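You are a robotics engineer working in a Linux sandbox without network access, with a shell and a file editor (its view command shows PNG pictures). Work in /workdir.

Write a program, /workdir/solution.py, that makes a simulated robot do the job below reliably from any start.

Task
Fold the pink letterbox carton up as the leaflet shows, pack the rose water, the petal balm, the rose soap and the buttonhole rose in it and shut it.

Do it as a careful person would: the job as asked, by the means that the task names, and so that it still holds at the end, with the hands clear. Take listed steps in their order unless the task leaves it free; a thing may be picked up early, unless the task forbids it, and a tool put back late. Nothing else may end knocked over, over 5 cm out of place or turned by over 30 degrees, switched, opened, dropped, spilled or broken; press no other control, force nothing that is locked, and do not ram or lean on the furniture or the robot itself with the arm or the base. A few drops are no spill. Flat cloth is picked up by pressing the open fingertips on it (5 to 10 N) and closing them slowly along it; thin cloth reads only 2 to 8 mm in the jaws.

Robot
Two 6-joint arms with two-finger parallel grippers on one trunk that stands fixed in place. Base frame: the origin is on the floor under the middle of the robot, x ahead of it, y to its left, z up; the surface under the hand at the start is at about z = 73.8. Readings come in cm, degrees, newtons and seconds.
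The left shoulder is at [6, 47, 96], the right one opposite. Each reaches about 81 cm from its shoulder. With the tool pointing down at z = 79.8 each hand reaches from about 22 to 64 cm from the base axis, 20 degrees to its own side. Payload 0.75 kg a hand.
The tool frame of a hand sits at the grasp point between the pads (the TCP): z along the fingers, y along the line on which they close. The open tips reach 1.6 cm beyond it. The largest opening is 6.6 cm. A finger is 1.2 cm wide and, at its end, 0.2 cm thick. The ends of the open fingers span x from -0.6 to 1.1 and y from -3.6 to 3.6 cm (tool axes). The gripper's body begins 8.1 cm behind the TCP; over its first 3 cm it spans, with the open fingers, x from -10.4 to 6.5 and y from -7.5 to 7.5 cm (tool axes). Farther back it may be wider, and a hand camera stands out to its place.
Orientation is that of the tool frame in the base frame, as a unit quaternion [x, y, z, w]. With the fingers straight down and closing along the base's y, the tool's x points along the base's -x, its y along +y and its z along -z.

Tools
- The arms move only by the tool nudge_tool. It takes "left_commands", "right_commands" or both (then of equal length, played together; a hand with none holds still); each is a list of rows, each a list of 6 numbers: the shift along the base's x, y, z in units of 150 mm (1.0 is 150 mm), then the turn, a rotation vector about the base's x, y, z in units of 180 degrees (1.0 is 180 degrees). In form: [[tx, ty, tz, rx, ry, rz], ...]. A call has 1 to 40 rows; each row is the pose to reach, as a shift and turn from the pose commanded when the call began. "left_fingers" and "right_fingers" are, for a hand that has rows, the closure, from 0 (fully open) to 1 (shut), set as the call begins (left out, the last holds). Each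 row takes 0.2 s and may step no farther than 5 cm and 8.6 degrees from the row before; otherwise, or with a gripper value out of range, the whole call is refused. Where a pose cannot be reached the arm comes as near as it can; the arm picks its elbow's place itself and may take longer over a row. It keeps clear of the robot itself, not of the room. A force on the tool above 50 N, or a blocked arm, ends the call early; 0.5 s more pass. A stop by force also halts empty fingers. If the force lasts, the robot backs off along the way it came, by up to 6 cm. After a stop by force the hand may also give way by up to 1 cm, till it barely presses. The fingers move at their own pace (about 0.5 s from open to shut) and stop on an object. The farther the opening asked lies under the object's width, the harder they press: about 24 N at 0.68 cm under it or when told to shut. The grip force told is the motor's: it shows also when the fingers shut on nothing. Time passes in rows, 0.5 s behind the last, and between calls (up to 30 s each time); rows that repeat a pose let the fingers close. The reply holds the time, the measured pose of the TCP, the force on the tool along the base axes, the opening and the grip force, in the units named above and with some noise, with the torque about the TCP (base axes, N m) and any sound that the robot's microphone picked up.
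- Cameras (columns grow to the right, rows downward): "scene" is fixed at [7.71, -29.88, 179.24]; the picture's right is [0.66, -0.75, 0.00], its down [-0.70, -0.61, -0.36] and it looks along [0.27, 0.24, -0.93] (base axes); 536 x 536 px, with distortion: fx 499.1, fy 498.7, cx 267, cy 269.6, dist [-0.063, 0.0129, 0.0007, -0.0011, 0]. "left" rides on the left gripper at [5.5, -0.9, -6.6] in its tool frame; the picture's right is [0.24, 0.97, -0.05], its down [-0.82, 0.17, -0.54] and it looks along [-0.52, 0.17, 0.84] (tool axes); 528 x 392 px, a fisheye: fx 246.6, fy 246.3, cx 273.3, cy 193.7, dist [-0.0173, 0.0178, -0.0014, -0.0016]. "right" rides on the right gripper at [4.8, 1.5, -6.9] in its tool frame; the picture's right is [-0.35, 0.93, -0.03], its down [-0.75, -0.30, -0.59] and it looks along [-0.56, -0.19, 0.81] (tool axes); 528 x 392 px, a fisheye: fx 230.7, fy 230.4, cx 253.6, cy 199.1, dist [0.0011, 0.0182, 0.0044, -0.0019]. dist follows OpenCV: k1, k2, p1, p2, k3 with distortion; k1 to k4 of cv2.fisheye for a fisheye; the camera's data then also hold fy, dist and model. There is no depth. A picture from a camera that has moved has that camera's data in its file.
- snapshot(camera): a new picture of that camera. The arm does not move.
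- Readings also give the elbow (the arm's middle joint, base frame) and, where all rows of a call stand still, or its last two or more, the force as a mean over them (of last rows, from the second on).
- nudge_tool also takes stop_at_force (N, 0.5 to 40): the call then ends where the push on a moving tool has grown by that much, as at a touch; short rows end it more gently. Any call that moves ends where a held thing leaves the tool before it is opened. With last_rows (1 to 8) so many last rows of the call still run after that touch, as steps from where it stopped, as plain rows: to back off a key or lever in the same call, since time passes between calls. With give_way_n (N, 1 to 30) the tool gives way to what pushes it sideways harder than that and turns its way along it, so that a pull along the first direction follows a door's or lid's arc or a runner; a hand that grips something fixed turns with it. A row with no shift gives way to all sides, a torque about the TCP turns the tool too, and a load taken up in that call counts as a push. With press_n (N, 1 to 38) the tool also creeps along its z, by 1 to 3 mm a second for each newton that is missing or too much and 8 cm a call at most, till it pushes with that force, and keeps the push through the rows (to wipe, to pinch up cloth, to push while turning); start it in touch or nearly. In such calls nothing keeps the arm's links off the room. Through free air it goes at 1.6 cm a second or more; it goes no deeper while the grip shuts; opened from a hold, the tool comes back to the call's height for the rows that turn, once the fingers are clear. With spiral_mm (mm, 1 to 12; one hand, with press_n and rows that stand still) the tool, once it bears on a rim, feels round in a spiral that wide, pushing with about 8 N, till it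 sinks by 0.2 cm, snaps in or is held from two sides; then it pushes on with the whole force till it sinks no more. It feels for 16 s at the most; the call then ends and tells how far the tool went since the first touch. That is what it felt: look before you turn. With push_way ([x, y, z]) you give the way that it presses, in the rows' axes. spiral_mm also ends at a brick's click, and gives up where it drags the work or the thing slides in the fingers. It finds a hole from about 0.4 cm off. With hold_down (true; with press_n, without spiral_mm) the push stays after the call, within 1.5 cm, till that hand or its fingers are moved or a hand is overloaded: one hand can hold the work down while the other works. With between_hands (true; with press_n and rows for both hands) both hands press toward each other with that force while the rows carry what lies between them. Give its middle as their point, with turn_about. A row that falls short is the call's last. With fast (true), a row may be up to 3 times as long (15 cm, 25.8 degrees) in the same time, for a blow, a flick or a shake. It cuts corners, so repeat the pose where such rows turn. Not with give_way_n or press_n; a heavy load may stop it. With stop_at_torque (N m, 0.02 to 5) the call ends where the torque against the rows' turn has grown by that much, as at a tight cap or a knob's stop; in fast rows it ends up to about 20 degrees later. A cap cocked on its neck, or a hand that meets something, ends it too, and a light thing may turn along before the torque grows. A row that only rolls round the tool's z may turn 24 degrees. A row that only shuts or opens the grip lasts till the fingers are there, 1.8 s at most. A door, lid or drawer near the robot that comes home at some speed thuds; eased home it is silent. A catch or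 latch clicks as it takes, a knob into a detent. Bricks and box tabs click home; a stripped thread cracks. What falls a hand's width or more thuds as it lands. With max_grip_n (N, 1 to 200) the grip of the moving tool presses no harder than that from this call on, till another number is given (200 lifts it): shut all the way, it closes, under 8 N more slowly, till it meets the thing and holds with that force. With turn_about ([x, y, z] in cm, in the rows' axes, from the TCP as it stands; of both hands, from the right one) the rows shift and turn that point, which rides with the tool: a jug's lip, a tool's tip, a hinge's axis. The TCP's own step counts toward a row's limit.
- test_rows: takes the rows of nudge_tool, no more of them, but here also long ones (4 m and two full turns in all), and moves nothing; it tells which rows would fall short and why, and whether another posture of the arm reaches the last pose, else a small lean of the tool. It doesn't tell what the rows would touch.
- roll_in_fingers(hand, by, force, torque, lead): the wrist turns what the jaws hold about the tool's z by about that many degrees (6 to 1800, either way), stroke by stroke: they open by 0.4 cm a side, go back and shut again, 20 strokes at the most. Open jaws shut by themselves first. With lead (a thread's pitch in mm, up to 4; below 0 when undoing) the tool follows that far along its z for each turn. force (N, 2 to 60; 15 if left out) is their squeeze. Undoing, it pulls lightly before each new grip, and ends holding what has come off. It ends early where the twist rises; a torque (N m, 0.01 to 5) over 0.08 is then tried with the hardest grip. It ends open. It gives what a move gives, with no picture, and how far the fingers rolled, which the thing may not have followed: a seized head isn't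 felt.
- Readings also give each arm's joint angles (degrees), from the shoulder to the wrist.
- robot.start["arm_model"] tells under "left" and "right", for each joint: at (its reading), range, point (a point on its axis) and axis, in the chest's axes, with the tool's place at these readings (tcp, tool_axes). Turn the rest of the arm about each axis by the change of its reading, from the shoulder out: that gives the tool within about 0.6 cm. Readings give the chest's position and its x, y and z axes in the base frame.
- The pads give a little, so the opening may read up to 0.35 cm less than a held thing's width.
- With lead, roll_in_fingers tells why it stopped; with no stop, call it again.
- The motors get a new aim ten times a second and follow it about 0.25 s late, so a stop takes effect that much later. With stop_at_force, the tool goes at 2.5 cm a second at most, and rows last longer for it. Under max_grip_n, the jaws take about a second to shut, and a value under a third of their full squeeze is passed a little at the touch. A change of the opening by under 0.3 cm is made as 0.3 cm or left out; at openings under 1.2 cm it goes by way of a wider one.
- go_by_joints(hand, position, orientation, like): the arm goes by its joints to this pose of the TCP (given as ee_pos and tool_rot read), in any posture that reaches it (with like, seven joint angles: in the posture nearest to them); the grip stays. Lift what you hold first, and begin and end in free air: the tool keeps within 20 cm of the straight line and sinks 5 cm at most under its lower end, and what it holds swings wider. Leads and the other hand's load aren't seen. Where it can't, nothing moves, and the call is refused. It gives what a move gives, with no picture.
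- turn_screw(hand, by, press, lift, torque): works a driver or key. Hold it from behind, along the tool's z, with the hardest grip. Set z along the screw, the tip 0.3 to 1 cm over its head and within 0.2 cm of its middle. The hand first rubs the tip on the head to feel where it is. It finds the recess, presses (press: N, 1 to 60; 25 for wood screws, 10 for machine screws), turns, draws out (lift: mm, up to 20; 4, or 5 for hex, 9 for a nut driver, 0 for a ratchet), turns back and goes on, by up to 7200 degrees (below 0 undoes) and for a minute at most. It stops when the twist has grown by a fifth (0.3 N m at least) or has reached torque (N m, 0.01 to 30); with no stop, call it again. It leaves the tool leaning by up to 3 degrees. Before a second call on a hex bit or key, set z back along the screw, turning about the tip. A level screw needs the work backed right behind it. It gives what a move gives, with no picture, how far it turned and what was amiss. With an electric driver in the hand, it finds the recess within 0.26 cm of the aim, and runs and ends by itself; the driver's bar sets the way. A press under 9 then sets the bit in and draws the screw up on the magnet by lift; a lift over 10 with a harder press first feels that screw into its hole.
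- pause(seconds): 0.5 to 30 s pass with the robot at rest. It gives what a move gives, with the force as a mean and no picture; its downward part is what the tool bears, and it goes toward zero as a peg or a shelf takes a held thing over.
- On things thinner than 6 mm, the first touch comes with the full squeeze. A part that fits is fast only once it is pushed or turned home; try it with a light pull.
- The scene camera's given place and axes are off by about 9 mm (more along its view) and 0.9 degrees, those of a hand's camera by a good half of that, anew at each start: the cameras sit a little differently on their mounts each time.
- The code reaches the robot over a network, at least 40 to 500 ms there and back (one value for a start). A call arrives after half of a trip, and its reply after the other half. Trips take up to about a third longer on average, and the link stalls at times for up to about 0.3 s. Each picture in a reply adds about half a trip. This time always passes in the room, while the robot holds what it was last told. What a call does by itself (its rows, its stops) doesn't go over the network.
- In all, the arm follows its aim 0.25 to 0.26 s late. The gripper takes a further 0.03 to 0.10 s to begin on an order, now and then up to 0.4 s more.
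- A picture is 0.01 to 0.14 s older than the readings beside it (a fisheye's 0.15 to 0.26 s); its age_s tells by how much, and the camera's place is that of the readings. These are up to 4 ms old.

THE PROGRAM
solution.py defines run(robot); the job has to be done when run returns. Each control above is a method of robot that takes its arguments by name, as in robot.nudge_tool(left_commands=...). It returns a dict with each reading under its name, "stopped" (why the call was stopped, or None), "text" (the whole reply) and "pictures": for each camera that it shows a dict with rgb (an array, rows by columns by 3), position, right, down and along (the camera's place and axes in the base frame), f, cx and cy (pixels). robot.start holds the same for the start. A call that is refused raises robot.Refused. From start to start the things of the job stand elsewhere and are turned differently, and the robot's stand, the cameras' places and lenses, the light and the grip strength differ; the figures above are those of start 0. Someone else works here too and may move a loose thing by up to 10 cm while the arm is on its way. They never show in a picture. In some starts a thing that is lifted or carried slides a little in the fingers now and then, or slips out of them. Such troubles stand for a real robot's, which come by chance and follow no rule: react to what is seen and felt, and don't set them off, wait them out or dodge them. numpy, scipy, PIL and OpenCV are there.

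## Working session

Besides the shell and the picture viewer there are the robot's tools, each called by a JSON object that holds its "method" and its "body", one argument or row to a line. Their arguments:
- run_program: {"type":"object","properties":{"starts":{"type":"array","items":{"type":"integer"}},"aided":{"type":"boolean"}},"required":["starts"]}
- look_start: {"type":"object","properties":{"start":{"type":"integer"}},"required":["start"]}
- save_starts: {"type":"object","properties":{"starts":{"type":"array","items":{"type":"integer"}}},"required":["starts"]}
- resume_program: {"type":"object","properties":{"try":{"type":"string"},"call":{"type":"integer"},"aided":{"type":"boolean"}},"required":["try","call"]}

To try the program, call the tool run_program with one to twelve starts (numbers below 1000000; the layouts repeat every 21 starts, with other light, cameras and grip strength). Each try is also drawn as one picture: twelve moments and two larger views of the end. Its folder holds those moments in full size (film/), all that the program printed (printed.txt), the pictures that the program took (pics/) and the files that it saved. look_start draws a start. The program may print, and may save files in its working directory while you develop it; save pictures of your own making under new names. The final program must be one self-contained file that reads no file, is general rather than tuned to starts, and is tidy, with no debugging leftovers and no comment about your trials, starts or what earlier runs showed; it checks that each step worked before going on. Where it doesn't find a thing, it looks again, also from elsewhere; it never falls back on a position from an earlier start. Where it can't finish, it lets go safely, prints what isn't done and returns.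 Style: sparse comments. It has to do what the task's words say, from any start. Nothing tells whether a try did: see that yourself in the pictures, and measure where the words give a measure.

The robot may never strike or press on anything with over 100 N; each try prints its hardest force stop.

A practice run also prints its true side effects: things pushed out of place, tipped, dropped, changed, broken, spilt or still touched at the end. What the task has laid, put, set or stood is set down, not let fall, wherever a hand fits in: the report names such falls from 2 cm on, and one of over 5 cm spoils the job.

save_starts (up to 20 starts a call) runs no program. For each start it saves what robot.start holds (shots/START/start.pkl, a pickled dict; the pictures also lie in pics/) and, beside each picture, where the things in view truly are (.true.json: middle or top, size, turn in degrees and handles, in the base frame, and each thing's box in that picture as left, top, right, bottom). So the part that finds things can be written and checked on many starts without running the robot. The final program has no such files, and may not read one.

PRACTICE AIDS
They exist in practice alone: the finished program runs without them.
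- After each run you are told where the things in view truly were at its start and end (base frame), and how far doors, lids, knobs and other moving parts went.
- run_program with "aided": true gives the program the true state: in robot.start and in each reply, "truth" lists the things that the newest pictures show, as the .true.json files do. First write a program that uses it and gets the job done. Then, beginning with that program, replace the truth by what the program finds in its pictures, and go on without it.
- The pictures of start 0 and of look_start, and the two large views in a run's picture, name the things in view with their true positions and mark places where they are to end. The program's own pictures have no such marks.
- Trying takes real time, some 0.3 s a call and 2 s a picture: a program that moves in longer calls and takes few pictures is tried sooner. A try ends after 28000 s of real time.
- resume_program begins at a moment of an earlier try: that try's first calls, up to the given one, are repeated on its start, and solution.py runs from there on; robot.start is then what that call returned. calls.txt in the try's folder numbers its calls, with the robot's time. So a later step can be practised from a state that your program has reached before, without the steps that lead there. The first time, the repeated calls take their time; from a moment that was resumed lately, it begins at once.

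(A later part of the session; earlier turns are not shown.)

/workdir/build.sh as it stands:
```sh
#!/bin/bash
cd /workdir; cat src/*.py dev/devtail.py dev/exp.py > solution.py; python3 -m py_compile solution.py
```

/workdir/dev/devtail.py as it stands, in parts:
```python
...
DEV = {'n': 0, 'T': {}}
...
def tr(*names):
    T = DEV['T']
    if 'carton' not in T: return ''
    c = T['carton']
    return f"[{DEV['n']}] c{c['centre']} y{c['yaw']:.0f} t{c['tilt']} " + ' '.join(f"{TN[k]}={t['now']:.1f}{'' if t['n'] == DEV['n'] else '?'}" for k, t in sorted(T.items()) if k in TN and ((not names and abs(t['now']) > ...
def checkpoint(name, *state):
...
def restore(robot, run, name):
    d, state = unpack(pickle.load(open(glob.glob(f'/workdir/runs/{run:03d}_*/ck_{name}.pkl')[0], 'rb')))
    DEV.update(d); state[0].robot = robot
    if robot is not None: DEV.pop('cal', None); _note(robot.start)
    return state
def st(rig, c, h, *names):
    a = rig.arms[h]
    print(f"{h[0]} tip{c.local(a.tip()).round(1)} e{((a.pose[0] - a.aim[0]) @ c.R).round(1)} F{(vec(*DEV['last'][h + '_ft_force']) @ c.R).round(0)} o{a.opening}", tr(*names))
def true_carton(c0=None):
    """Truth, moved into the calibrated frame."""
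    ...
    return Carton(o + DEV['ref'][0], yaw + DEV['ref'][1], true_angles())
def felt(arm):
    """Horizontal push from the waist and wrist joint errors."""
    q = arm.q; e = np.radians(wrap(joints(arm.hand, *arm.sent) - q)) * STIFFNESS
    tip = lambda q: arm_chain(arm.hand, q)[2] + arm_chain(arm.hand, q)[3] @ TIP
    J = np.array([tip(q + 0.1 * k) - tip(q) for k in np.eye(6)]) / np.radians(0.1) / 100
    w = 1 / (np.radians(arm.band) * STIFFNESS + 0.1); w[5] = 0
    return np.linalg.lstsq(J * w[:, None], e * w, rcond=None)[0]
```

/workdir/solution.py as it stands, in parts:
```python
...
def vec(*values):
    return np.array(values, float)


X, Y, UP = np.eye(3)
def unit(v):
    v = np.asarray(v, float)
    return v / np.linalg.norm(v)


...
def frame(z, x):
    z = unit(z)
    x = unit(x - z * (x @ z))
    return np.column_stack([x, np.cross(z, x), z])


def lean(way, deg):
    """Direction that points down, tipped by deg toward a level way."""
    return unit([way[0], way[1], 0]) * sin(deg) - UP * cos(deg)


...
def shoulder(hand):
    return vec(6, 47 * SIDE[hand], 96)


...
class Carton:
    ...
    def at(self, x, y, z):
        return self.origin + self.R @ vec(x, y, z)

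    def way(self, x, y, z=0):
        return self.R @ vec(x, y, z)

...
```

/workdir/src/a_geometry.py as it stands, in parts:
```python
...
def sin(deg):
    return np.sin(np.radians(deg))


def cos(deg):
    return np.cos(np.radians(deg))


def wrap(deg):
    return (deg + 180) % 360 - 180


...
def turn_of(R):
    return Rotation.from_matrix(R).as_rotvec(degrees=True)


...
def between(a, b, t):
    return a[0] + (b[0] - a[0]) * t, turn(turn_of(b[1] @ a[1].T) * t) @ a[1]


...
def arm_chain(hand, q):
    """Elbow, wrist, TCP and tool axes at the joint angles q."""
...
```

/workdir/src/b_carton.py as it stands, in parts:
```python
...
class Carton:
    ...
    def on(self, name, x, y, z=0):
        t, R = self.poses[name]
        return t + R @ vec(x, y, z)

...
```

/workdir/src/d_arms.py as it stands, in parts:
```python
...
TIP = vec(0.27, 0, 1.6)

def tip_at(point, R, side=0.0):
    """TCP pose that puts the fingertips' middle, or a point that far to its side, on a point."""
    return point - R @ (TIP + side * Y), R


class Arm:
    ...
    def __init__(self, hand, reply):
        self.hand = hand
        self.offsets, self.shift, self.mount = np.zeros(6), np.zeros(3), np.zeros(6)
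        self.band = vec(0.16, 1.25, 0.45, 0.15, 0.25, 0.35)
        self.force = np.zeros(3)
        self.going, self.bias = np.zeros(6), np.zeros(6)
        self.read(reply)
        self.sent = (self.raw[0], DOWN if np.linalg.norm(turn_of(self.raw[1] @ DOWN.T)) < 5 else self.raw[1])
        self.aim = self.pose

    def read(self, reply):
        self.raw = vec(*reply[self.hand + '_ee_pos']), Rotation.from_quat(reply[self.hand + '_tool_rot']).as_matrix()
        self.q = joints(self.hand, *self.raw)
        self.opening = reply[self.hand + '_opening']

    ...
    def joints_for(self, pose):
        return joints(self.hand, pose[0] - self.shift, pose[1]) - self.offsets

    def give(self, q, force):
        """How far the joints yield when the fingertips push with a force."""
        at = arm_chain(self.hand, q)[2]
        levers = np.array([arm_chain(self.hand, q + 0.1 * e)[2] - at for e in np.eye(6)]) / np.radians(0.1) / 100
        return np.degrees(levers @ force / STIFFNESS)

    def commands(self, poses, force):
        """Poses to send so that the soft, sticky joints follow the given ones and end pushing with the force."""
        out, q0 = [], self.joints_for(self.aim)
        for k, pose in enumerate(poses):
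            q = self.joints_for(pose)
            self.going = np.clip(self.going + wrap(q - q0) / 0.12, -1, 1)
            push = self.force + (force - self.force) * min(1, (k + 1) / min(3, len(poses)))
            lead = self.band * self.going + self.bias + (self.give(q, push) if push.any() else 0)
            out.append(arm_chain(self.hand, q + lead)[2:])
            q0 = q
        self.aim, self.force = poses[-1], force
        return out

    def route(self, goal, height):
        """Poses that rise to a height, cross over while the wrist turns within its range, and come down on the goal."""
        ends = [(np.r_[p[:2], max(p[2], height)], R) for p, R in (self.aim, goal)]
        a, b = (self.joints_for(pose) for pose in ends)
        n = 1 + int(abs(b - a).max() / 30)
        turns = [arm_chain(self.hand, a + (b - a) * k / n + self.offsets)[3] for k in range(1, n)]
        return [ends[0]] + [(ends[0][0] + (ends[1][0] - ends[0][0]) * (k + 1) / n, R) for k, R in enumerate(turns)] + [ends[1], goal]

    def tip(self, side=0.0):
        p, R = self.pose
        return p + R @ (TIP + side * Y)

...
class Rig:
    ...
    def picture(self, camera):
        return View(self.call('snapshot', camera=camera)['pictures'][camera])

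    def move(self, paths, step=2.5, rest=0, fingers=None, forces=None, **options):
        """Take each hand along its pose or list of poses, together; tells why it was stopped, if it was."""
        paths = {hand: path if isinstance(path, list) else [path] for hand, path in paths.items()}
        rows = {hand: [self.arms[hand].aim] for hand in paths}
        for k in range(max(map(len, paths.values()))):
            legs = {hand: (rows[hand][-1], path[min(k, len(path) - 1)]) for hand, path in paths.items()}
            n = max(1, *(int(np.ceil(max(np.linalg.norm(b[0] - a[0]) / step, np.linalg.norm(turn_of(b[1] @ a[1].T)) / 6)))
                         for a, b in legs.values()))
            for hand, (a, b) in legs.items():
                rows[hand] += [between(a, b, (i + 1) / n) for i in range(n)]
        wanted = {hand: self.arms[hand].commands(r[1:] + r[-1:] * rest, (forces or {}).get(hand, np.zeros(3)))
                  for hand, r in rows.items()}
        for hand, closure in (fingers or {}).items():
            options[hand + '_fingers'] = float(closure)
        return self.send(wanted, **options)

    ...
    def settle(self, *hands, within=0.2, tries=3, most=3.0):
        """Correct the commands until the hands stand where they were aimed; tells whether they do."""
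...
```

{"method": "run_program", "body": {
  "starts": [14],
  "aided": true
}}

```text
start 14: the program ran to its end; ended at 78 s after 46 calls; force stops 0; side effects: none; picture: runs/030_start14/film.png
truly, at the start (base frame, cm): pink letterbox carton middle [42.5, 0.4, 74.3], turned -178.0 degrees; rose water middle [43.6, 39.8, 75.5], turned 146.0 degrees; pink letterbox carton inside top [42.5, 0.3, 74.5], turned -178.0 degrees; petal balm middle [62.7, 25.8, 75.4], turned -16.0 degrees; rose soap middle [39.6, -45.1, 75.3], turned 66.0 degrees; buttonhole rose middle [39.2, -37.1, 76.2], turned 78.0 degrees; pink letterbox carton right front ear middle [29.3, 10.7, 74.3], turned to -0.0 degrees (shut 90.0, open 0.0); pink letterbox carton front wall middle [42.1, 11.2, 74.3], turned to -0.0 degrees (shut 90.0, open 0.0); pink letterbox carton wall top middle [42.0, 14.2, 74.3], turned to -0.0 degrees (shut 90.0, open 0.0); pink letterbox carton right side middle [29.7, 0.0, 74.3], turned to 0.0 degrees (shut 90.0, open 0.0); pink letterbox carton inner wall middle [41.9, 17.2, 74.3], turned to -0.0 degrees (shut 90.0, open 0.0); pink letterbox carton right back ear middle [30.1, -10.8, 74.3], turned to 0.0 degrees (shut 90.0, open 0.0); pink letterbox carton right lid wing middle [31.5, -21.4, 74.3], turned to 0.0 degrees (shut 90.0, open 0.0); pink letterbox carton back wall middle [42.9, -10.4, 74.3], turned to -0.0 degrees (shut 90.0, open 0.0); pink letterbox carton lid middle [43.2, -20.7, 74.3], turned to 0.0 degrees (shut 90.0, open 0.0); pink letterbox carton left front ear middle [54.9, 11.6, 74.3], turned to -0.0 degrees (shut 90.0, open 0.0)
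truly, at the end (base frame, cm): pink letterbox carton middle [42.5, 0.4, 74.3], turned -178.0 degrees; rose water middle [43.6, 39.8, 75.5], turned 146.0 degrees; pink letterbox carton inside top [42.5, 0.3, 74.5], turned -178.0 degrees; petal balm middle [62.7, 25.8, 75.4], turned -16.0 degrees; rose soap middle [39.6, -45.1, 75.3], turned 66.0 degrees; buttonhole rose middle [39.2, -37.1, 76.2], turned 78.0 degrees; pink letterbox carton lid flap middle [43.6, -30.5, 74.3], turned to 0.0 degrees (shut 90.0, open 0.0); pink letterbox carton right lid wing middle [31.5, -21.4, 74.3], turned to 0.0 degrees (shut 90.0, open 0.0); pink letterbox carton lid middle [43.2, -20.7, 74.3], turned to 0.0 degrees (shut 90.0, open 0.0); pink letterbox carton inner wall middle [41.9, 17.2, 74.3], turned to -0.0 degrees (shut 90.0, open 0.0)
truly, parts that move: pink letterbox carton right front ear turns from 90 (shut) to 0 (open) degrees: -0 at the start, -0 to -0 on the way, -0 at the end; pink letterbox carton front wall turns from 90 (shut) to 0 (open) degrees: -0 at the start, -0 to -0 on the way, -0 at the end; pink letterbox carton wall top turns from 90 (shut) to 0 (open) degrees: -0 at the start, -0 to -0 on the way, -0 at the end; pink letterbox carton right side turns from 90 (shut) to 0 (open) degrees: 0 at the start, 0 to 0 on the way, 0 at the end; pink letterbox carton inner wall turns from 90 (shut) to 0 (open) degrees: -0 at the start, -0 to -0 on the way, -0 at the end; pink letterbox carton right back ear turns from 90 (shut) to 0 (open) degrees: 0 at the start, 0 to 0 on the way, 0 at the end; pink letterbox carton right lid wing turns from 90 (shut) to 0 (open) degrees: 0 at the start, 0 to 0 on the way, 0 at the end; pink letterbox carton back wall turns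 from 90 (shut) to 0 (open) degrees: -0 at the start, -0 to -0 on the way, -0 at the end
   -0.8  -0.2   1.06 -0.31  0.39 -0.02]
[0. 0. 0. 0. 0. 0. 0. 0. 0. 0. 0. 0. 0. 0. 0.]
[1.4 1.1 2.7 0.6 1.1 1.  1.7 0.8 0.9 1.7]
[-0.47  1.8   0.06  0.88]
[-0.08  0.27 -0.17  3.8   1.46 -0.65  0.04 -0.08 -0.11 -0.8  -0.2   1.07 -0.31  0.39 -0.02]
[ 0.15 -0.18 -0.14  0.21 -1.83 -2.63 -0.04  0.07  0.11 -0.12  0.23 -0.36  0.01 -0.02 -0.06]
[1.4 1.1 2.6 0.6 1.1 1.  1.7 0.8 1.  1.7 0.1]
[-0.77  1.51  0.08  0.51]
[-0.44  0.27 -0.17  3.8   1.46 -0.64  0.03 -0.13 -0.1  -0.8  -0.2   1.07 -0.31  0.39 -0.02]
[ 0.62  0.06  0.03  0.12 -2.25 -1.82 -0.03  0.12  0.1   0.44 -0.06 -0.75  0.09 -0.07 -0.04]
[1.4 1.1 2.6 0.6 1.1 1.  1.7 0.8 1.  1.7 0.4 1.  0.4]
[-0.73  1.47  0.01  0.56]
[-0.39  0.29 -0.19  3.8   1.46 -0.64  0.03 -0.2  -0.15 -0.8  -0.2   1.07 -0.31  0.39 -0.02]
[ 0.55  0.01 -0.02  0.13 -2.15 -1.93 -0.03  0.19  0.15  0.44 -0.14 -0.61  0.06 -0.01 -0.05]
[1.4 1.2 2.6 0.6 1.1 0.9 1.7 0.8 1.  1.7 0.8 1.9 0.6 1.  1.  1.7]
[-0.74  1.48  0.05  0.54]
[-0.41  0.28 -0.18  3.8   1.46 -0.64  0.03 -0.18 -0.12 -0.8  -0.2   1.07 -0.31  0.39 -0.02]
[ 0.58  0.05 -0.06  0.15 -2.14 -1.97 -0.03  0.17  0.12  0.42 -0.15 -0.67  0.   -0.03 -0.05]
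[1.4 1.2 2.6 0.6 1.1 1.  1.7 0.8 1.  1.7 1.1 1.4 0.8 1.6 0.9 2.1 1.1 1.4 1.6 2.4]
l [ 0.05  0.31 -0.82] dq [ 0.06  1.57  0.46  0.   -0.14  0.26]
l [-0.13  0.23 -0.74] dq [-0.05  1.79  0.02 -0.19  0.08 -0.24]
l [-0.36  0.17 -0.82] dq [ 0.03  1.66  0.16 -0.11 -0.29 -0.26]
l [-0.1   0.57 -1.01] dq [-0.15  1.63  0.21  0.69  0.36 -0.6 ]
l [-0.41  0.27 -1.07] dq [-0.01  1.44  0.84 -0.03 -0.21 -0.02]
l [-0.17  0.55 -1.75] dq [-0.12  1.5   0.65  0.35 -0.35 -0.08]
l [-0.53  0.25 -3.17] dq [-0.08  1.7   0.47  0.47 -0.12 -0.07]
l [-0.33  0.12 -0.72] dq [ 0.01  1.31  0.87  0.22 -0.51  0.07]
l [ 0.04  0.21 -0.24] dq [ 0.09  1.42  0.46 -0.45 -0.02  0.26]
l [-0.11  0.03 -0.38] dq [-0.07  1.52  0.53  0.39 -0.   -0.42]
r [-0.36 -0.43 -0.74] dq [ 0.07  1.48  0.52 -0.15 -0.02 -0.1 ]
r [-0.21 -0.34 -0.47] dq [ 0.04  1.44  0.34 -0.   -0.07  0.22]
r [-0.46 -0.31 -0.62] dq [-0.06  1.55  0.18  0.25  0.06  0.02]
r [ 0.08 -0.2  -0.15] dq [ 0.11  1.35  0.45 -0.7   0.17  0.75]
r [-0.44 -0.25 -0.78] dq [-0.03  1.48  0.5   0.37 -0.09 -0.48]
r [-0.23 -0.38 -2.12] dq [ 0.09  1.09  0.68  0.22 -0.17 -0.35]
r [-0.79 -0.39 -2.46] dq [-0.02  1.19  0.1  -0.42  0.33  0.24]
r [-0.44 -0.07 -0.55] dq [-0.09  1.4   0.55  0.05 -0.19 -0.09]
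r [ 0.1  -0.03 -0.06] dq [-0.14  1.32  0.4   0.37 -0.5  -0.16]
r [-0.02 -0.01 -0.13] dq [-0.    1.32 -0.05 -0.23 -0.01  0.25]
CHECKPOINT cal call 46
```

```bash
cd /workdir && python3 - <<'E'
s=open('src/d_arms.py').read()
s=s.replace("        self.force = np.zeros(3)\n","        self.sag = vec(0, 1.45, 0.4, 0, 0, 0)\n        self.force = np.zeros(3)\n")
s=s.replace("lead = self.band * self.going + self.bias +","lead = self.band * self.going - self.sag + self.bias +")
open('src/d_arms.py','w').write(s)
s=open('dev/devtail.py').read()
s=s.replace("    DEV.update(d); state[0].robot = robot\n","    DEV.update(d); state[0].robot = robot\n    for a in state[0].arms.values(): a.__dict__.setdefault('sag', vec(0, 1.45, 0.4, 0, 0, 0))\n")
s=s[:s.index('def felt')]
open('dev/devtail.py','w').write(s)
E
cat > dev/exp.py <<'E'
def hold(rig,hand,p,R,f=20):
    rig.move({hand:rig.arms[hand].route(tip_at(p+2.5*UP,R),p[2]+9)},fingers={hand:1})
    rig.move({hand:tip_at(p+0.4*UP,R)},step=0.7,forces={hand:-f*UP})
def run(robot):
    rig,c=restore(robot,30,'cal')
    L,Rr='left','right'; A=rig.arms[L]
    p=c.at(-13,3,0); way=unit((p-shoulder(Rr))*[1,1,0])
    RH=frame(lean(way,28),c.way(1,0))
    hold(rig,Rr,p,RH); st(rig,c,Rr); print(rig.arms[Rr].q)
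    hand,name,edge=L,'side+',(15.45,-2)
    w=c.way(-1,0); e=c.at(*edge,0)
    x=np.cross(w,UP); x=x*np.sign(x@(shoulder(hand)-e))
    RR=lambda b:frame(lean(w,b),-x); s=-3.3*np.sign(RR(0)[:,1]@w)
    T=lambda p,b=12:tip_at(p,RR(b),s)
    def show(tag):
        d=A.tip(s)-c.at(*edge,0)
        print(f'  {tag} d{(d@c.R).round(2)} F{(vec(*DEV["last"][hand+"_ft_force"])@c.R).round(0)}',DEV['T']['right side']['centre'],tr()); return d[2]
    rig.move({hand:A.route(T(e-.6*w+3*UP),90)},fingers={hand:0})
    rig.move({hand:T(e-.6*w+0.6*UP)},step=0.5); show('pre'); rig.settle(hand); show('free'); print(A.bias,A.q)
    rig.move({hand:T(e-.6*w)},step=0.3,forces={hand:-5*UP}); show('down')
    rig.move({hand:T(e)},step=0.3,forces={hand:-4*UP+7*w}); show('touch')
    for h in (0.5,1,1.5,2,2.5):
        rig.move({hand:T(e+h*UP+w*h*h/50)},step=0.3,forces={hand:4*w}); show(h)
    rig.move({hand:T(e+2.5*UP+0.15*w,40)},step=0.3,forces={hand:4*w}); show('lean')
    checkpoint('lifted',rig,c)
    rig.move({hand:T(e+1.0*UP+0.8*w,40)},step=0.3); show('under')
    rig.move({hand:T(e+3*UP+1.2*w,40)},step=0.3); show('up')
    rig.picture(L); rig.picture(Rr)
E
./build.sh; grep -n "under" -B8 -A8 runs/022_start14/solution.py 2>/dev/null | tail -40; ls runs/022_start14
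```

```text
157-
158-
159-def sample(image, pixels, outside=0, nearest=False):
160-    uv = np.asarray(pixels, np.float32)
161-    return cv2.remap(image, uv[..., 0], uv[..., 1], cv2.INTER_NEAREST if nearest else cv2.INTER_LINEAR, borderValue=outside)
162-
163-
164-# ---------------------------------------------------------------- the carton
165:# Carton frame: origin under the middle of its bottom, +Y toward the lid, Z up. '+' and '-' name the two X sides.
166-
167-HALF = 0.14
168-
169-
170-def blank_panels():
171-    """name: (parent, point on its crease, crease axis, outline), as the blank lies flat."""
172-    def both(half):
173-        return half + [(-x, y) for x, y in half[::-1]]
calls.txt
ck_up.pkl
film
film.png
pics
printed.txt
solution.py
```

{"method": "resume_program", "body": {
  "try": "030_start14",
  "call": 46,
  "aided": true
}}

```text
start 14: the program ran to its end; ended at 103 s after 16 calls; force stops 0; side effects: giftbox left side is still touched; picture: runs/031_start14/film.png
truly, at the start (base frame, cm): pink letterbox carton middle [42.5, 0.4, 74.3], turned -178.0 degrees; rose water middle [43.6, 39.8, 75.5], turned 146.0 degrees; pink letterbox carton inside top [42.5, 0.3, 74.5], turned -178.0 degrees; petal balm middle [62.7, 25.8, 75.4], turned -16.0 degrees; rose soap middle [39.6, -45.1, 75.3], turned 66.0 degrees; buttonhole rose middle [39.2, -37.1, 76.2], turned 78.0 degrees; pink letterbox carton right front ear middle [29.3, 10.7, 74.3], turned to -0.0 degrees (shut 90.0, open 0.0); pink letterbox carton front wall middle [42.1, 11.2, 74.3], turned to -0.0 degrees (shut 90.0, open 0.0); pink letterbox carton wall top middle [42.0, 14.2, 74.3], turned to -0.0 degrees (shut 90.0, open 0.0); pink letterbox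 carton right side middle [29.7, 0.0, 74.3], turned to 0.0 degrees (shut 90.0, open 0.0); pink letterbox carton inner wall middle [41.9, 17.2, 74.3], turned to -0.0 degrees (shut 90.0, open 0.0); pink letterbox carton right back ear middle [30.1, -10.8, 74.3], turned to 0.0 degrees (shut 90.0, open 0.0); pink letterbox carton right lid wing middle [31.5, -21.4, 74.3], turned to 0.0 degrees (shut 90.0, open 0.0); pink letterbox carton back wall middle [42.9, -10.4, 74.3], turned to -0.0 degrees (shut 90.0, open 0.0); pink letterbox carton lid middle [43.2, -20.7, 74.3], turned to 0.0 degrees (shut 90.0, open 0.0); pink letterbox carton left front ear middle [54.9, 11.6, 74.3], turned to -0.0 degrees (shut 90.0, open 0.0)
truly, at the end (base frame, cm): pink letterbox carton middle [42.8, 0.7, 74.3], turned -178.0 degrees; rose water middle [43.6, 39.8, 75.5], turned 146.0 degrees; pink letterbox carton inside top [42.8, 0.5, 74.5], turned -178.0 degrees; petal balm middle [62.7, 25.8, 75.4], turned -16.0 degrees; rose soap middle [39.6, -45.1, 75.3], turned 66.0 degrees; buttonhole rose middle [39.2, -37.1, 76.2], turned 78.0 degrees; pink letterbox carton left side middle [55.6, 1.2, 74.3], turned to -0.0 degrees (shut 90.0, open 0.0); pink letterbox carton right side middle [30.0, 0.2, 74.4], turned to 1.1 degrees (shut 90.0, open 0.0); pink letterbox carton left back ear middle [56.0, -9.6, 74.3], turned to 0.1 degrees (shut 90.0, open 0.0); pink letterbox carton right front ear middle [29.6, 10.9, 74.4], turned to 0.0 degrees (shut 90.0, open 0.0); pink letterbox carton back wall middle [43.3, -10.1, 74.3], turned to 0.0 degrees (shut 90.0, open 0.0); pink letterbox carton right back ear middle [30.5, -10.6, 74.4], turned to 0.0 degrees (shut 90.0, open 0.0); pink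 letterbox carton left front ear middle [55.2, 11.9, 74.3], turned to 0.0 degrees (shut 90.0, open 0.0); pink letterbox carton front wall middle [42.4, 11.5, 74.4], turned to 0.3 degrees (shut 90.0, open 0.0); pink letterbox carton wall top middle [42.3, 14.5, 74.4], turned to -0.0 degrees (shut 90.0, open 0.0); pink letterbox carton left lid wing middle [55.4, -20.3, 74.4], turned to 0.8 degrees (shut 90.0, open 0.0)
truly, parts that move: pink letterbox carton right front ear turns from 90 (shut) to 0 (open) degrees: -0 at the start, -0 to -0 on the way, 0 at the end; pink letterbox carton front wall turns from 90 (shut) to 0 (open) degrees: -0 at the start, -0 to 0.4 on the way, 0.3 at the end; pink letterbox carton wall top turns from 90 (shut) to 0 (open) degrees: -0 at the start, -0 to -0 on the way, -0 at the end; pink letterbox carton right side turns from 90 (shut) to 0 (open) degrees: 0 at the start, 0 to 1.1 on the way, 1.1 at the end; pink letterbox carton inner wall turns from 90 (shut) to 0 (open) degrees: -0 at the start, -0 to -0 on the way, -0 at the end; pink letterbox carton right back ear turns from 90 (shut) to 0 (open) degrees: 0 at the start, 0 to 0 on the way, 0 at the end; pink letterbox carton right lid wing turns from 90 (shut) to 0 (open) degrees: 0 at the start, 0 to 0 on the way, 0 at the end; pink letterbox carton back wall turns from 90 (shut) to 0 (open) degrees: -0 at the start, -0 to 1.2 on the way, 0 at the end
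r tip[-12.7   3.1   0.5] e[0.2 0.1 0.1] F[12. 10. 23.] o0.0 [48] c[42.7, 0.7, 74.3] y-178 t0 
[41.51 62.49 48.41  0.31 43.76 45.09]
  pre d[0.72 0.14 0.63] F[-1.  1.  3.] [29.9, 0.3, 74.3] [50] c[42.7, 0.7, 74.3] y-178 t0 
  free d[0.72 0.14 0.63] F[-1.  1.  3.] [29.9, 0.3, 74.3] [50] c[42.7, 0.7, 74.3] y-178 t0 
[0. 0. 0. 0. 0. 0.] [ -66.16   41.05   85.25   10.7    48.63 -167.44]
  down d[ 0.81 -0.08 -0.04] F[ 2. -2. 11.] [29.9, 0.3, 74.3] [51] c[42.7, 0.7, 74.3] y-178 t0 
  touch d[-0.33 -0.21 -0.02] F[ 9. -8.  6.] [30.0, 0.3, 74.3] [52] c[42.8, 0.7, 74.3] y-178 t0 
  0.5 d[-0.38 -0.09  0.45] F[ 1.  2. -7.] [30.0, 0.2, 74.8] [53] c[42.8, 0.7, 74.5] y-178 t1 
  1 d[-0.42 -0.1   0.9 ] F[ 3.  0. -6.] [30.0, 0.2, 75.1] [54] c[42.8, 0.7, 74.7] y-178 t2 side-=1.9
  1.5 d[-0.43 -0.11  1.36] F[ 2. -1. -6.] [30.1, 0.2, 75.5] [55] c[42.9, 0.7, 74.9] y-178 t3 side-=2.9
  2 d[-0.45 -0.1   1.85] F[ 2. -1. -6.] [30.1, 0.2, 76.0] [56] c[42.9, 0.7, 75.0] y-178 t4 side-=3.9
  2.5 d[-0.8  -0.04  2.55] F[-0. -1. -5.] [30.0, 0.2, 74.4] [57] c[42.8, 0.7, 74.3] y-178 t0 
  !! 58 {'left hand out of reach, approached as far as the arm can': 'row 3 (row 3: joint 6 at its end (1 is at the shoulder); short by 0.6 cm and 6.0 degrees)'}
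  lean d[-0.91 -0.13  2.64] F[-4.  9. -4.] [30.0, 0.2, 74.4] [58] c[42.8, 0.7, 74.3] y-178 t0 
CHECKPOINT lifted call 58
  !! 59 {'left hand out of reach, approached as far as the arm can': 'row 1 (row 1: joint 6 at its end (1 is at the shoulder); short by 1.0 cm and 2.0 degrees)'}
  under d[-1.24 -0.21  2.7 ] F[-2.  4. -1.] [30.0, 0.2, 74.4] [59] c[42.8, 0.7, 74.3] y-178 t0 
  !! 60 {'left hand out of reach, approached as far as the arm can': 'row 2 (row 2: joint 6 at its end (1 is at the shoulder); short by 0.4 cm and 4.0 degrees)'}
  up d[-1.44 -0.33  2.76] F[-1. -1. -6.] [30.0, 0.2, 74.4] [60] c[42.8, 0.7, 74.3] y-178 t0
```

```bash
cd /workdir && sed -n '/^def hold/,$p;' runs/022_start14/solution.py | head -60; sed -n '/^def run/,$p' runs/022_start14/solution.py; cat runs/022_start14/printed.txt | cut -c1-170
```

```text
def hold(rig,hand,p,f=20):
    R=hand_axes(hand,p,lean(p-shoulder(hand),30))
    rig.move({hand:[tip_at(p+12*UP,R),tip_at(p+3*UP,R)]},fingers={hand:1})
    rig.move({hand:tip_at(p+1*UP,R)},step=0.5); rig.settle(hand)
    rig.move({hand:tip_at(p+0.5*UP,R)},step=0.3,forces={hand:-f*UP})
def pry(rig,hand,name,edge,inward,crease,beta,push,press,lifts,step=0.5):
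    c=true_carton(); A=rig.arms[hand]
    w=c.way(*inward); e=c.at(*edge,0)
    x=np.cross(w,UP); x=x*np.sign(x@(shoulder(hand)-e))
    R=frame(lean(w,beta),x); s=-3.3*np.sign(R[:,1]@w)
    T=lambda p:tip_at(p,R,s)
    def show(tag):
        d=A.tip(s)-true_carton().on(name,*edge,-0.14); F=vec(*DEV['last'][hand+'_ft_force'])
        print(f'  {tag} in{d@w:.2f} z{d[2]:.2f} F{F@w:.0f},{F[2]:.0f} b{np.degrees(np.arcsin(A.pose[1][:,2]@w)):.0f}',tr()) if tag in ('touch','off') else 0; return d[2]
    print('pry',edge,beta,push,press)
    rig.move({hand:[T(e-.6*w+6*UP),T(e-.6*w+3*UP)]},fingers={hand:0})
    rig.move({hand:T(e-.6*w+0.6*UP)},step=0.5); rig.settle(hand)
    rig.move({hand:T(e-.6*w)},step=0.3,forces={hand:-4*UP}); show('down')
    rig.move({hand:T(e)},step=0.3,forces={hand:-4*UP+push*w}); show('touch')
    if press:
        rig.move({hand:T(e)},rest=3,forces={hand:-press*UP+(push+0.5*press)*w}); show('press')
    for z in lifts:
        a=np.degrees(np.arcsin(z/crease)); e=true_carton().at(*edge,0)
        rig.move({hand:T(e+w*crease*(1-cos(a))+z*UP)},step=step,rest=2,forces={hand:push*w})
        if show(f'lift{z}')>0.5: break
    rig.move({hand:T(A.tip(s)-3*w+1*UP)}); show('off')
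def run(robot):
    rig,c=restore(robot,7,'cal'); true_carton(c)
    L,Rr='left','right'; A=rig.arms[L]
    hold(rig,Rr,c.at(0,7,0),25)
    pry(rig,L,'inner',(0,-19.3),(0,1),9,10,4,0,(1,2,3,4))
    c=true_carton(); w=c.way(0,1); x=A.aim[1][:,0]
    def T(p,b):
        R=frame(lean(w,b),x); return tip_at(p,R,-3.3*np.sign(R[:,1]@w))
    def P(a,r=4.6): return c.folded({'front':a}).on('front',0,-8.15-r,-0.14)
    rig.move({L:[T(c.at(0,-21,0.4),35),T(c.at(0,-18,0.4),35),T(c.at(0,-17,3),35),T(c.at(0,-15,6),35),T(c.at(0,-12.5,8),35)]},step=1); print(tr())
    rig.move({L:[T(c.at(0,-18,8),30)]},step=1); print(tr())
    checkpoint('up',rig,c)
    for goal,wait in ((70,0),(90,0),(90,20),(110,0),(130,0),(150,0)):
        c=true_carton(); a=true_angles()['front']
        rig.move({L:[T(P(a,5.3)-7*w,30)]+[T(P(b),np.clip(100-b,10,30)) for b in np.linspace(a,goal,8)]},step=1)
        if wait: rig.call('pause',seconds=wait)
        print(goal,wait,(vec(*DEV['last']['left_ft_force'])@c.R).round(0),tr(),end=' -> ')
        rig.move({L:[T(P(b),30) for b in np.linspace(goal,max(goal-60,30),8)]+[T(P(max(goal-60,30))-3*w,30)]},step=1); print(tr('front'))
    rig.call('pause',seconds=30); print(tr())
def run(robot):
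    rig,c=restore(robot,7,'cal'); true_carton(c)
    L,Rr='left','right'; A=rig.arms[L]
    hold(rig,Rr,c.at(0,7,0),25)
    pry(rig,L,'inner',(0,-19.3),(0,1),9,10,4,0,(1,2,3,4))
    c=true_carton(); w=c.way(0,1); x=A.aim[1][:,0]
    def T(p,b):
        R=frame(lean(w,b),x); return tip_at(p,R,-3.3*np.sign(R[:,1]@w))
    def P(a,r=4.6): return c.folded({'front':a}).on('front',0,-8.15-r,-0.14)
    rig.move({L:[T(c.at(0,-21,0.4),35),T(c.at(0,-18,0.4),35),T(c.at(0,-17,3),35),T(c.at(0,-15,6),35),T(c.at(0,-12.5,8),35)]},step=1); print(tr())
    rig.move({L:[T(c.at(0,-18,8),30)]},step=1); print(tr())
    checkpoint('up',rig,c)
    for goal,wait in ((70,0),(90,0),(90,20),(110,0),(130,0),(150,0)):
        c=true_carton(); a=true_angles()['front']
        rig.move({L:[T(P(a,5.3)-7*w,30)]+[T(P(b),np.clip(100-b,10,30)) for b in np.linspace(a,goal,8)]},step=1)
        if wait: rig.call('pause',seconds=wait)
        print(goal,wait,(vec(*DEV['last']['left_ft_force'])@c.R).round(0),tr(),end=' -> ')
        rig.move({L:[T(P(b),30) for b in np.linspace(goal,max(goal-60,30),8)]+[T(P(max(goal-60,30))-3*w,30)]},step=1); print(tr('front'))
    rig.call('pause',seconds=30); print(tr())
pry (0, -19.3) 10 4 0
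  touch in0.10 z-0.19 F-16,8 b10 [54] c[42.2, 0.2, 74.3] y-178 t0 
  off in-0.66 z4.02 F6,-4 b10 [59] c[42.4, -0.1, 74.3] y-179 t0 inner=2.7 top=11.8
[60] c[42.4, -0.1, 74.4] y-179 t0 front=42.4 inner=11.7 top=27.4
[61] c[42.4, -0.1, 74.3] y-179 t0 front=15.6 inner=4.6 top=13.4
CHECKPOINT up call 61
70 0 [  8. -10.   2.] [62] c[42.4, -0.1, 74.4] y-179 t1 front=59.0 inner=5.2 top=14.5 -> [63] c[42.4, -0.1, 74.3] y-179 t0 front=26.5
90 0 [  8. -12.   2.] [64] c[42.4, -0.1, 74.3] y-179 t0 front=84.6 inner=5.3 top=14.5 -> [65] c[42.4, -0.1, 74.3] y-179 t0 front=40.6
90 20 [  8. -12.   2.] [67] c[42.4, -0.1, 74.3] y-179 t0 front=86.2 inner=5.2 top=14.3 -> [68] c[42.4, -0.1, 74.3] y-179 t0 front=48.8
110 0 [  8. -12.   2.] [69] c[42.4, -0.1, 74.3] y-179 t0 front=108.4 inner=5.1 top=14.1 -> [70] c[42.4, -0.1, 74.3] y-179 t0 front=55.2
130 0 [ 11. -18.   5.] [71] c[42.4, -0.1, 74.3] y-179 t0 front=125.3 inner=4.9 top=13.9 -> [72] c[42.4, -0.1, 74.3] y-179 t0 front=65.6
150 0 [ 11. -27.  12.] [73] c[42.5, -0.3, 74.3] y-179 t0 front=133.7 inner=2.6 top=10.1 -> [74] c[42.5, -0.3, 74.3] y-179 t0 front=73.0
[75] c[42.5, -0.3, 74.3] y-179 t0 front=73.0 inner=2.5 top=7.6
```

```bash
cd /workdir && ls runs/031_start14/pics runs/031_start14/film
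```

```text
runs/031_start14/film:
00_0s.png
01_14s.png
02_20s.png
03_32s.png
04_40s.png
05_54s.png
06_60s.png
07_73s.png
08_78s.png
09_92s.png
10_97s.png
11_103s.png

runs/031_start14/pics:
058_scene.json
058_scene.png
077_left.json
077_left.png
078_right.json
078_right.png
```

```bash
cd /workdir && python3 - <<'E'
s=open('src/d_arms.py').read()
a=s.index("    def commands(self"); b=s.index("    def route(self")
s=s[:a]+'''    def command(self, pose, force):
        """The pose to send so that the soft, sticky joints go on to the given one and push there with the force."""
        q = self.joints_for(pose)
        self.going = np.clip(self.going + wrap(q - self.joints_for(self.aim)) / 0.12, -1, 1)
        self.aim, self.force = pose, force
        lead = self.band * self.going - self.sag + self.bias + (self.give(q, force) if force.any() else 0)
        return arm_chain(self.hand, q + lead)[2:]

'''+s[b:]
a=s.index("    def move(self"); b=s.index("        for hand, closure in")
s=s[:a]+'''    def move(self, paths, step=2.5, rest=0, fingers=None, **options):
        """Take the hands along their waypoints (place, axes and perhaps a push), together; tells why it was stopped, if it was."""
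        paths = {hand: path if isinstance(path, list) else [path] for hand, path in paths.items()}
        wanted = {hand: [] for hand in paths}
        for k in range(max(map(len, paths.values())) + rest):
            legs = {hand: ((*self.arms[hand].aim, self.arms[hand].force), (*path[min(k, len(path) - 1)], np.zeros(3)))
                    for hand, path in paths.items()}
            n = max(1, *(int(np.ceil(max(np.linalg.norm(b[0] - a[0]) / step, np.linalg.norm(turn_of(b[1] @ a[1].T)) / 6,
                                         np.linalg.norm(b[2] - a[2]) / 7))) for a, b in legs.values()))
            for hand, (a, b) in legs.items():
                wanted[hand] += [self.arms[hand].command(between(a, b, t), a[2] + (b[2] - a[2]) * t) for t in np.arange(1, n + 1) / n]
'''+s[b:]
s=s.replace('''def tip_at(point, R, side=0.0):
    """TCP pose that puts the fingertips' middle, or a point that far to its side, on a point."""
    return point - R @ (TIP + side * Y), R''','''def tip_at(point, R, side=0.0, push=np.zeros(3)):
    """Waypoint that puts the fingertips' middle, or a point that far to its side, on a point."""
    return point - R @ (TIP + side * Y), R, push''')
s=s.replace("for p, R in (self.aim, goal)]","for p, R in (self.aim, goal[:2])]")
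open('src/d_arms.py','w').write(s)
E
cat > dev/exp.py <<'E'
def hold(rig,hand,p,R,f=20):
    rig.move({hand:rig.arms[hand].route(tip_at(p+2.5*UP,R),p[2]+9)},fingers={hand:1})
    rig.move({hand:[tip_at(p+0.3*UP,R),tip_at(p+0.2*UP,R,0,-f*UP)]},step=0.7)
def run(robot):
    rig,c=restore(robot,30,'cal')
    L,Rr='left','right'; A=rig.arms[L]
    p=c.at(-2,3,0); way=unit((p-shoulder(Rr))*[1,1,0])
    RH=frame(lean(c.way(0,-1),30),c.way(1,0))
    hold(rig,Rr,p,RH,25); st(rig,c,Rr); print(rig.arms[Rr].q)
    c=true_carton()
    hand,name,edge=L,'side+',(15.45,-3)
    w=c.way(-1,0); e=c.at(*edge,0)
    x=np.cross(w,UP); x=x*np.sign(x@(shoulder(hand)-e))
    RR=lambda b:frame(lean(w,b),x); s=-3.3*np.sign(RR(0)[:,1]@w)
    T=lambda p,F=0*UP,b=10:tip_at(p,RR(b),s,F)
    def show(tag):
        d=A.tip(s)-true_carton().on(name,*edge,-.14)
        print(f'  {tag} z{A.tip(s)[2]-e[2]:.2f} d{(d@c.R).round(2)} F{(vec(*DEV["last"][hand+"_ft_force"])@c.R).round(0)}',DEV['T']['right side']['centre'],tr()); return d[2]
    rig.move({hand:A.route(T(e-.6*w+3*UP),90)},fingers={hand:0})
    checkpoint('held',rig,c)
    rig.move({hand:T(e-.6*w+0.6*UP)},step=0.5); show('pre'); rig.settle(hand); print(A.bias,A.q)
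    rig.move({hand:[T(e-.6*w),T(e-.6*w,-5*UP)]},step=0.3); show('down')
    rig.move({hand:[T(e-.6*w,-5*UP+3*w),T(e,-5*UP+4*w),T(e,-4*UP+10*w)]},step=0.3); show('touch')
    for a in (5,10,15,20,30,40,50):
        rig.move({hand:T(e+5.3*(sin(a)*UP+w*(1-cos(a))),8*(w*cos(a)-UP*sin(a))+min(a/5,3)*(UP*cos(a)+w*sin(a)))},step=0.3)
        if show(a)>1: break
E
./build.sh
```

```text
(no output)
```

{"method": "resume_program", "body": {
  "try": "030_start14",
  "call": 46,
  "aided": true
}}

```text
start 14: the program ran to its end; ended at 99 s after 9 calls; force stops 0; side effects: giftbox is still touched; picture: runs/032_start14/film.png
truly, at the start (base frame, cm): pink letterbox carton middle [42.5, 0.4, 74.3], turned -178.0 degrees; rose water middle [43.6, 39.8, 75.5], turned 146.0 degrees; pink letterbox carton inside top [42.5, 0.3, 74.5], turned -178.0 degrees; petal balm middle [62.7, 25.8, 75.4], turned -16.0 degrees; rose soap middle [39.6, -45.1, 75.3], turned 66.0 degrees; buttonhole rose middle [39.2, -37.1, 76.2], turned 78.0 degrees; pink letterbox carton right front ear middle [29.3, 10.7, 74.3], turned to -0.0 degrees (shut 90.0, open 0.0); pink letterbox carton front wall middle [42.1, 11.2, 74.3], turned to -0.0 degrees (shut 90.0, open 0.0); pink letterbox carton wall top middle [42.0, 14.2, 74.3], turned to -0.0 degrees (shut 90.0, open 0.0); pink letterbox carton right side middle [29.7, 0.0, 74.3], turned to 0.0 degrees (shut 90.0, open 0.0); pink letterbox carton inner wall middle [41.9, 17.2, 74.3], turned to -0.0 degrees (shut 90.0, open 0.0); pink letterbox carton right back ear middle [30.1, -10.8, 74.3], turned to 0.0 degrees (shut 90.0, open 0.0); pink letterbox carton right lid wing middle [31.5, -21.4, 74.3], turned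 to 0.0 degrees (shut 90.0, open 0.0); pink letterbox carton back wall middle [42.9, -10.4, 74.3], turned to -0.0 degrees (shut 90.0, open 0.0); pink letterbox carton lid middle [43.2, -20.7, 74.3], turned to 0.0 degrees (shut 90.0, open 0.0); pink letterbox carton left front ear middle [54.9, 11.6, 74.3], turned to -0.0 degrees (shut 90.0, open 0.0)
truly, at the end (base frame, cm): pink letterbox carton middle [43.1, 0.6, 74.3], turned -179.0 degrees; rose water middle [43.6, 39.8, 75.5], turned 146.0 degrees; pink letterbox carton inside top [43.1, 0.4, 74.5], turned -179.0 degrees; petal balm middle [62.7, 25.8, 75.4], turned -16.0 degrees; rose soap middle [39.6, -45.1, 75.3], turned 66.0 degrees; buttonhole rose middle [39.2, -37.1, 76.2], turned 78.0 degrees; pink letterbox carton right side middle [30.2, 0.4, 74.3], turned to 0.1 degrees (shut 90.0, open 0.0); pink letterbox carton back wall middle [43.2, -10.3, 74.3], turned to 0.0 degrees (shut 90.0, open 0.0); pink letterbox carton right front ear middle [30.1, 11.1, 74.3], turned to 0.0 degrees (shut 90.0, open 0.0); pink letterbox carton left side middle [55.9, 0.7, 74.3], turned to 0.0 degrees (shut 90.0, open 0.0); pink letterbox carton left back ear middle [56.0, -10.0, 74.3], turned to 0.0 degrees (shut 90.0, open 0.0); pink letterbox carton front wall middle [42.9, 11.4, 74.3], turned to 0.0 degrees (shut 90.0, open 0.0); pink letterbox carton right back ear middle [30.4, -10.4, 74.3], turned to 0.0 degrees (shut 90.0, open 0.0); pink letterbox carton wall top middle [42.9, 14.4, 74.3], turned to -0.0 degrees (shut 90.0, open 0.0); pink letterbox carton lid middle [43.4, -20.6, 74.3], turned to -0.0 degrees (shut 90.0, open 0.0); pink letterbox carton left front ear middle [55.7, 11.5, 74.3], turned to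 0.0 degrees (shut 90.0, open 0.0)
truly, parts that move: pink letterbox carton right front ear turns from 90 (shut) to 0 (open) degrees: -0 at the start, -0 to -0 on the way, 0 at the end; pink letterbox carton front wall turns from 90 (shut) to 0 (open) degrees: -0 at the start, -0 to -0 on the way, 0 at the end; pink letterbox carton wall top turns from 90 (shut) to 0 (open) degrees: -0 at the start, -0 to -0 on the way, -0 at the end; pink letterbox carton right side turns from 90 (shut) to 0 (open) degrees: 0 at the start, 0 to 7.3 on the way, 0.1 at the end; pink letterbox carton inner wall turns from 90 (shut) to 0 (open) degrees: -0 at the start, -0 to -0 on the way, -0 at the end; pink letterbox carton right back ear turns from 90 (shut) to 0 (open) degrees: 0 at the start, 0 to 0 on the way, 0 at the end; pink letterbox carton right lid wing turns from 90 (shut) to 0 (open) degrees: 0 at the start, 0 to 0 on the way, 0 at the end; pink letterbox carton back wall turns from 90 (shut) to 0 (open) degrees: -0 at the start, -0 to -0 on the way, 0 at the end
r tip[-2.2  2.9  0.3] e[-0.2 -0.1  0.1] F[-3. -2. 23.] o0.0 [48] c[42.7, 0.6, 74.3] y-178 t0 
[40.15 52.2  71.25 35.36 44.45 16.16]
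CHECKPOINT held call 49
  pre z0.57 d[0.68 0.08 0.57] F[-1.  1.  3.] [29.9, 0.2, 74.3] [50] c[42.7, 0.6, 74.3] y-178 t0 
[0. 0. 0. 0. 0. 0.] [-64.77  40.56  86.31   8.28  48.25  15.43]
  down z-0.05 d[ 0.71  0.02 -0.05] F[ 2. -3. 10.] [29.9, 0.2, 74.3] [51] c[42.7, 0.6, 74.3] y-178 t0 
  touch z-0.05 d[-0.06 -0.01 -0.05] F[14. -8.  8.] [30.1, 0.3, 74.3] [52] c[42.9, 0.6, 74.3] y-179 t0 
  5 z0.26 d[-0.06  0.02 -0.02] F[ 5.  2. -6.] [30.2, 0.4, 74.5] [53] c[43.1, 0.6, 74.3] y-179 t0 side+=3.0
  10 z0.67 d[-0.04 -0.02 -0.01] F[ 6. -1. -7.] [30.3, 0.4, 74.7] [54] c[43.1, 0.6, 74.3] y-179 t0 side+=7.3
  15 z1.69 d[-1.24 -0.03  1.68] F[ 1. -1. -6.] [30.2, 0.4, 74.3] [55] c[43.1, 0.6, 74.3] y-179 t0
```

```bash
cd /workdir && cat > dev/exp.py <<'E'
def run(robot):
    rig,c=restore(robot,32,'held')
    L,Rr='left','right'; A=rig.arms[L]
    c=true_carton()
    hand,name,edge=L,'front ear+',(12.4,-13.8)
    w=c.way(0,1); e=c.at(*edge,0)
    RR=lambda b:frame(lean(w,b),c.way(1,0)); s=-3.3*np.sign(RR(0)[:,1]@w)
    T=lambda p,F=0*UP,b=10:tip_at(p,RR(b),s,F)
    def show(tag):
        d=A.tip(s)-true_carton().on(name,*edge,-.14)
        print(f'  {tag} z{A.tip(s)[2]-e[2]:.2f} d{(d@c.R).round(2)} F{(vec(*DEV["last"][hand+"_ft_force"])@c.R).round(0)}',tr()); return d[2]
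    rig.move({hand:A.route(T(e-.6*w+2*UP),79)},fingers={hand:0})
    rig.move({hand:T(e-.6*w+0.6*UP)},step=0.5); show('pre'); rig.settle(hand); print(A.bias,A.q)
    rig.move({hand:[T(e-.6*w),T(e-.6*w,-4*UP)]},step=0.3); show('down')
    rig.move({hand:[T(e-.6*w,-4*UP+3*w),T(e,-4*UP+3*w),T(e,-3*UP+7*w)]},step=0.3); show('touch')
    for a in (10,20,30,40,50,60):
        rig.move({hand:T(e+6*(sin(a)*UP+w*(1-cos(a))),5*(w*cos(a)-UP*sin(a)))},step=0.4)
        if show(a)>1: break
E
./build.sh
```

```text
(no output)
```

{"method": "resume_program", "body": {
  "try": "032_start14",
  "call": 49,
  "aided": true
}}

```text
start 14: the program ran to its end; ended at 102 s after 6 calls; force stops 0; side effects: giftbox is still touched; picture: runs/033_start14/film.png
truly, at the start (base frame, cm): pink letterbox carton middle [42.5, 0.4, 74.3], turned -178.0 degrees; rose water middle [43.6, 39.8, 75.5], turned 146.0 degrees; pink letterbox carton inside top [42.5, 0.3, 74.5], turned -178.0 degrees; petal balm middle [62.7, 25.8, 75.4], turned -16.0 degrees; rose soap middle [39.6, -45.1, 75.3], turned 66.0 degrees; buttonhole rose middle [39.2, -37.1, 76.2], turned 78.0 degrees; pink letterbox carton right front ear middle [29.3, 10.7, 74.3], turned to -0.0 degrees (shut 90.0, open 0.0); pink letterbox carton front wall middle [42.1, 11.2, 74.3], turned to -0.0 degrees (shut 90.0, open 0.0); pink letterbox carton wall top middle [42.0, 14.2, 74.3], turned to -0.0 degrees (shut 90.0, open 0.0); pink letterbox carton right side middle [29.7, 0.0, 74.3], turned to 0.0 degrees (shut 90.0, open 0.0); pink letterbox carton inner wall middle [41.9, 17.2, 74.3], turned to -0.0 degrees (shut 90.0, open 0.0); pink letterbox carton right back ear middle [30.1, -10.8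, 74.3], turned to 0.0 degrees (shut 90.0, open 0.0); pink letterbox carton right lid wing middle [31.5, -21.4, 74.3], turned to 0.0 degrees (shut 90.0, open 0.0); pink letterbox carton back wall middle [42.9, -10.4, 74.3], turned to -0.0 degrees (shut 90.0, open 0.0); pink letterbox carton lid middle [43.2, -20.7, 74.3], turned to 0.0 degrees (shut 90.0, open 0.0); pink letterbox carton left front ear middle [54.9, 11.6, 74.3], turned to -0.0 degrees (shut 90.0, open 0.0)
truly, at the end (base frame, cm): pink letterbox carton middle [42.7, 0.6, 74.3], turned -178.0 degrees; rose water middle [43.6, 39.8, 75.5], turned 146.0 degrees; pink letterbox carton inside top [42.7, 0.4, 74.5], turned -178.0 degrees; petal balm middle [62.7, 25.8, 75.4], turned -16.0 degrees; rose soap middle [39.6, -45.1, 75.3], turned 66.0 degrees; buttonhole rose middle [39.2, -37.1, 76.2], turned 78.0 degrees; pink letterbox carton right front ear middle [29.5, 10.8, 74.4], turned to 1.7 degrees (shut 90.0, open 0.0); pink letterbox carton back wall middle [43.2, -10.2, 74.3], turned to 0.0 degrees (shut 90.0, open 0.0); pink letterbox carton right side middle [29.9, 0.0, 74.3], turned to 0.0 degrees (shut 90.0, open 0.0); pink letterbox carton left side middle [55.5, 1.1, 74.3], turned to 0.0 degrees (shut 90.0, open 0.0); pink letterbox carton left back ear middle [56.0, -9.6, 74.3], turned to 0.0 degrees (shut 90.0, open 0.0); pink letterbox carton front wall middle [42.3, 11.4, 74.3], turned to -0.0 degrees (shut 90.0, open 0.0); pink letterbox carton wall top middle [42.1, 14.4, 74.3], turned to -0.0 degrees (shut 90.0, open 0.0); pink letterbox carton inner wall middle [42.0, 17.3, 74.3], turned to -0.0 degrees (shut 90.0, open 0.0); pink letterbox carton right back ear middle [30.4,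 -10.7, 74.3], turned to 0.0 degrees (shut 90.0, open 0.0); pink letterbox carton lid middle [43.6, -20.5, 74.3], turned to -0.0 degrees (shut 90.0, open 0.0)
truly, parts that move: pink letterbox carton right front ear turns from 90 (shut) to 0 (open) degrees: -0 at the start, -0 to 11.4 on the way, 1.7 at the end; pink letterbox carton front wall turns from 90 (shut) to 0 (open) degrees: -0 at the start, -0 to -0 on the way, -0 at the end; pink letterbox carton wall top turns from 90 (shut) to 0 (open) degrees: -0 at the start, -0 to -0 on the way, -0 at the end; pink letterbox carton right side turns from 90 (shut) to 0 (open) degrees: 0 at the start, 0 to 0 on the way, 0 at the end; pink letterbox carton inner wall turns from 90 (shut) to 0 (open) degrees: -0 at the start, -0 to -0 on the way, -0 at the end; pink letterbox carton right back ear turns from 90 (shut) to 0 (open) degrees: 0 at the start, 0 to 0 on the way, 0 at the end; pink letterbox carton right lid wing turns from 90 (shut) to 0 (open) degrees: 0 at the start, 0 to 0 on the way, 0 at the end; pink letterbox carton back wall turns from 90 (shut) to 0 (open) degrees: -0 at the start, -0 to -0 on the way, 0 at the end
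  pre z0.66 d[ 0.04 -0.51  0.66] F[-1.  1.  3.] [51] c[42.7, 0.6, 74.3] y-178 t0 
[0. 0. 0. 0. 0. 0.] [-51.97  28.7  109.83 -14.49  32.23 -45.39]
  down z-0.08 d[ 0.08 -0.7  -0.08] F[-3.  2. 15.] [52] c[42.7, 0.6, 74.3] y-178 t0 
  touch z-0.07 d[ 0.11  0.06 -0.07] F[  3. -11.   3.] [53] c[42.7, 0.6, 74.3] y-178 t0 
  10 z1.14 d[ 0.1   0.04 -0.05] F[ 2. -4. -6.] [54] c[42.7, 0.6, 74.3] y-178 t0 front ear+=11.4
  20 z2.39 d[-0.1   0.71  2.21] F[-0. -1. -6.] [55] c[42.7, 0.6, 74.3] y-178 t0 front ear+=1.7
```

```bash
cd /workdir && cat > dev/exp.py <<'E'
def pry(rig,hand,name,edge,inward,xdir,r,grip,angles):
    c=true_carton(); A=rig.arms[hand]
    w=c.way(*inward); e=c.at(*edge,0)
    RR=lambda b:frame(lean(w,b),c.way(*xdir)); s=-3.3*np.sign(RR(0)[:,1]@w)
    T=lambda p,F=0*UP,b=10:tip_at(p,RR(b),s,F)
    def show(tag):
        d=A.tip(s*A.opening/6.6)-true_carton().on(name,*edge,-.14)
        print(f'  {tag} o{A.opening} g{DEV["last"][hand+"_finger_force"]} d{(d@c.R).round(2)} F{(vec(*DEV["last"][hand+"_ft_force"])@c.R).round(0)}',tr()); return d[2]
    rig.move({hand:A.route(T(e-.6*w+2*UP),83)},fingers={hand:0})
    rig.move({hand:T(e-.6*w+0.6*UP)},step=0.5); rig.settle(hand)
    rig.move({hand:[T(e-.6*w),T(e-.6*w,-4*UP)]},step=0.3)
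    rig.move({hand:[T(e-.6*w,-4*UP+3*w),T(e,-4*UP+3*w),T(e,-3*UP+6*w)]},step=0.3); show('touch')
    rig.move({hand:T(e,-1*UP+4*w)},fingers={hand:1},max_grip_n=grip); show('grip')
    for a in angles:
        rig.move({hand:T(e+r*(sin(a)*UP+w*(1-cos(a))),2*w)},step=0.4)
        if show(a)>1: break
    rig.move({hand:T(A.tip(s)-w+UP)},fingers={hand:0}); show('off')
def run(robot):
    rig,c=restore(robot,32,'held')
    pry(rig,'left','side+',(15.45,-3),(-1,0),(0,-1),5.3,3,(10,20,30,40,50,60))
    pry(rig,'left','front ear+',(12.4,-13.8),(0,1),(1,0),6,2,(10,20,30,40,50,60))
E
./build.sh
```

```text
(no output)
```

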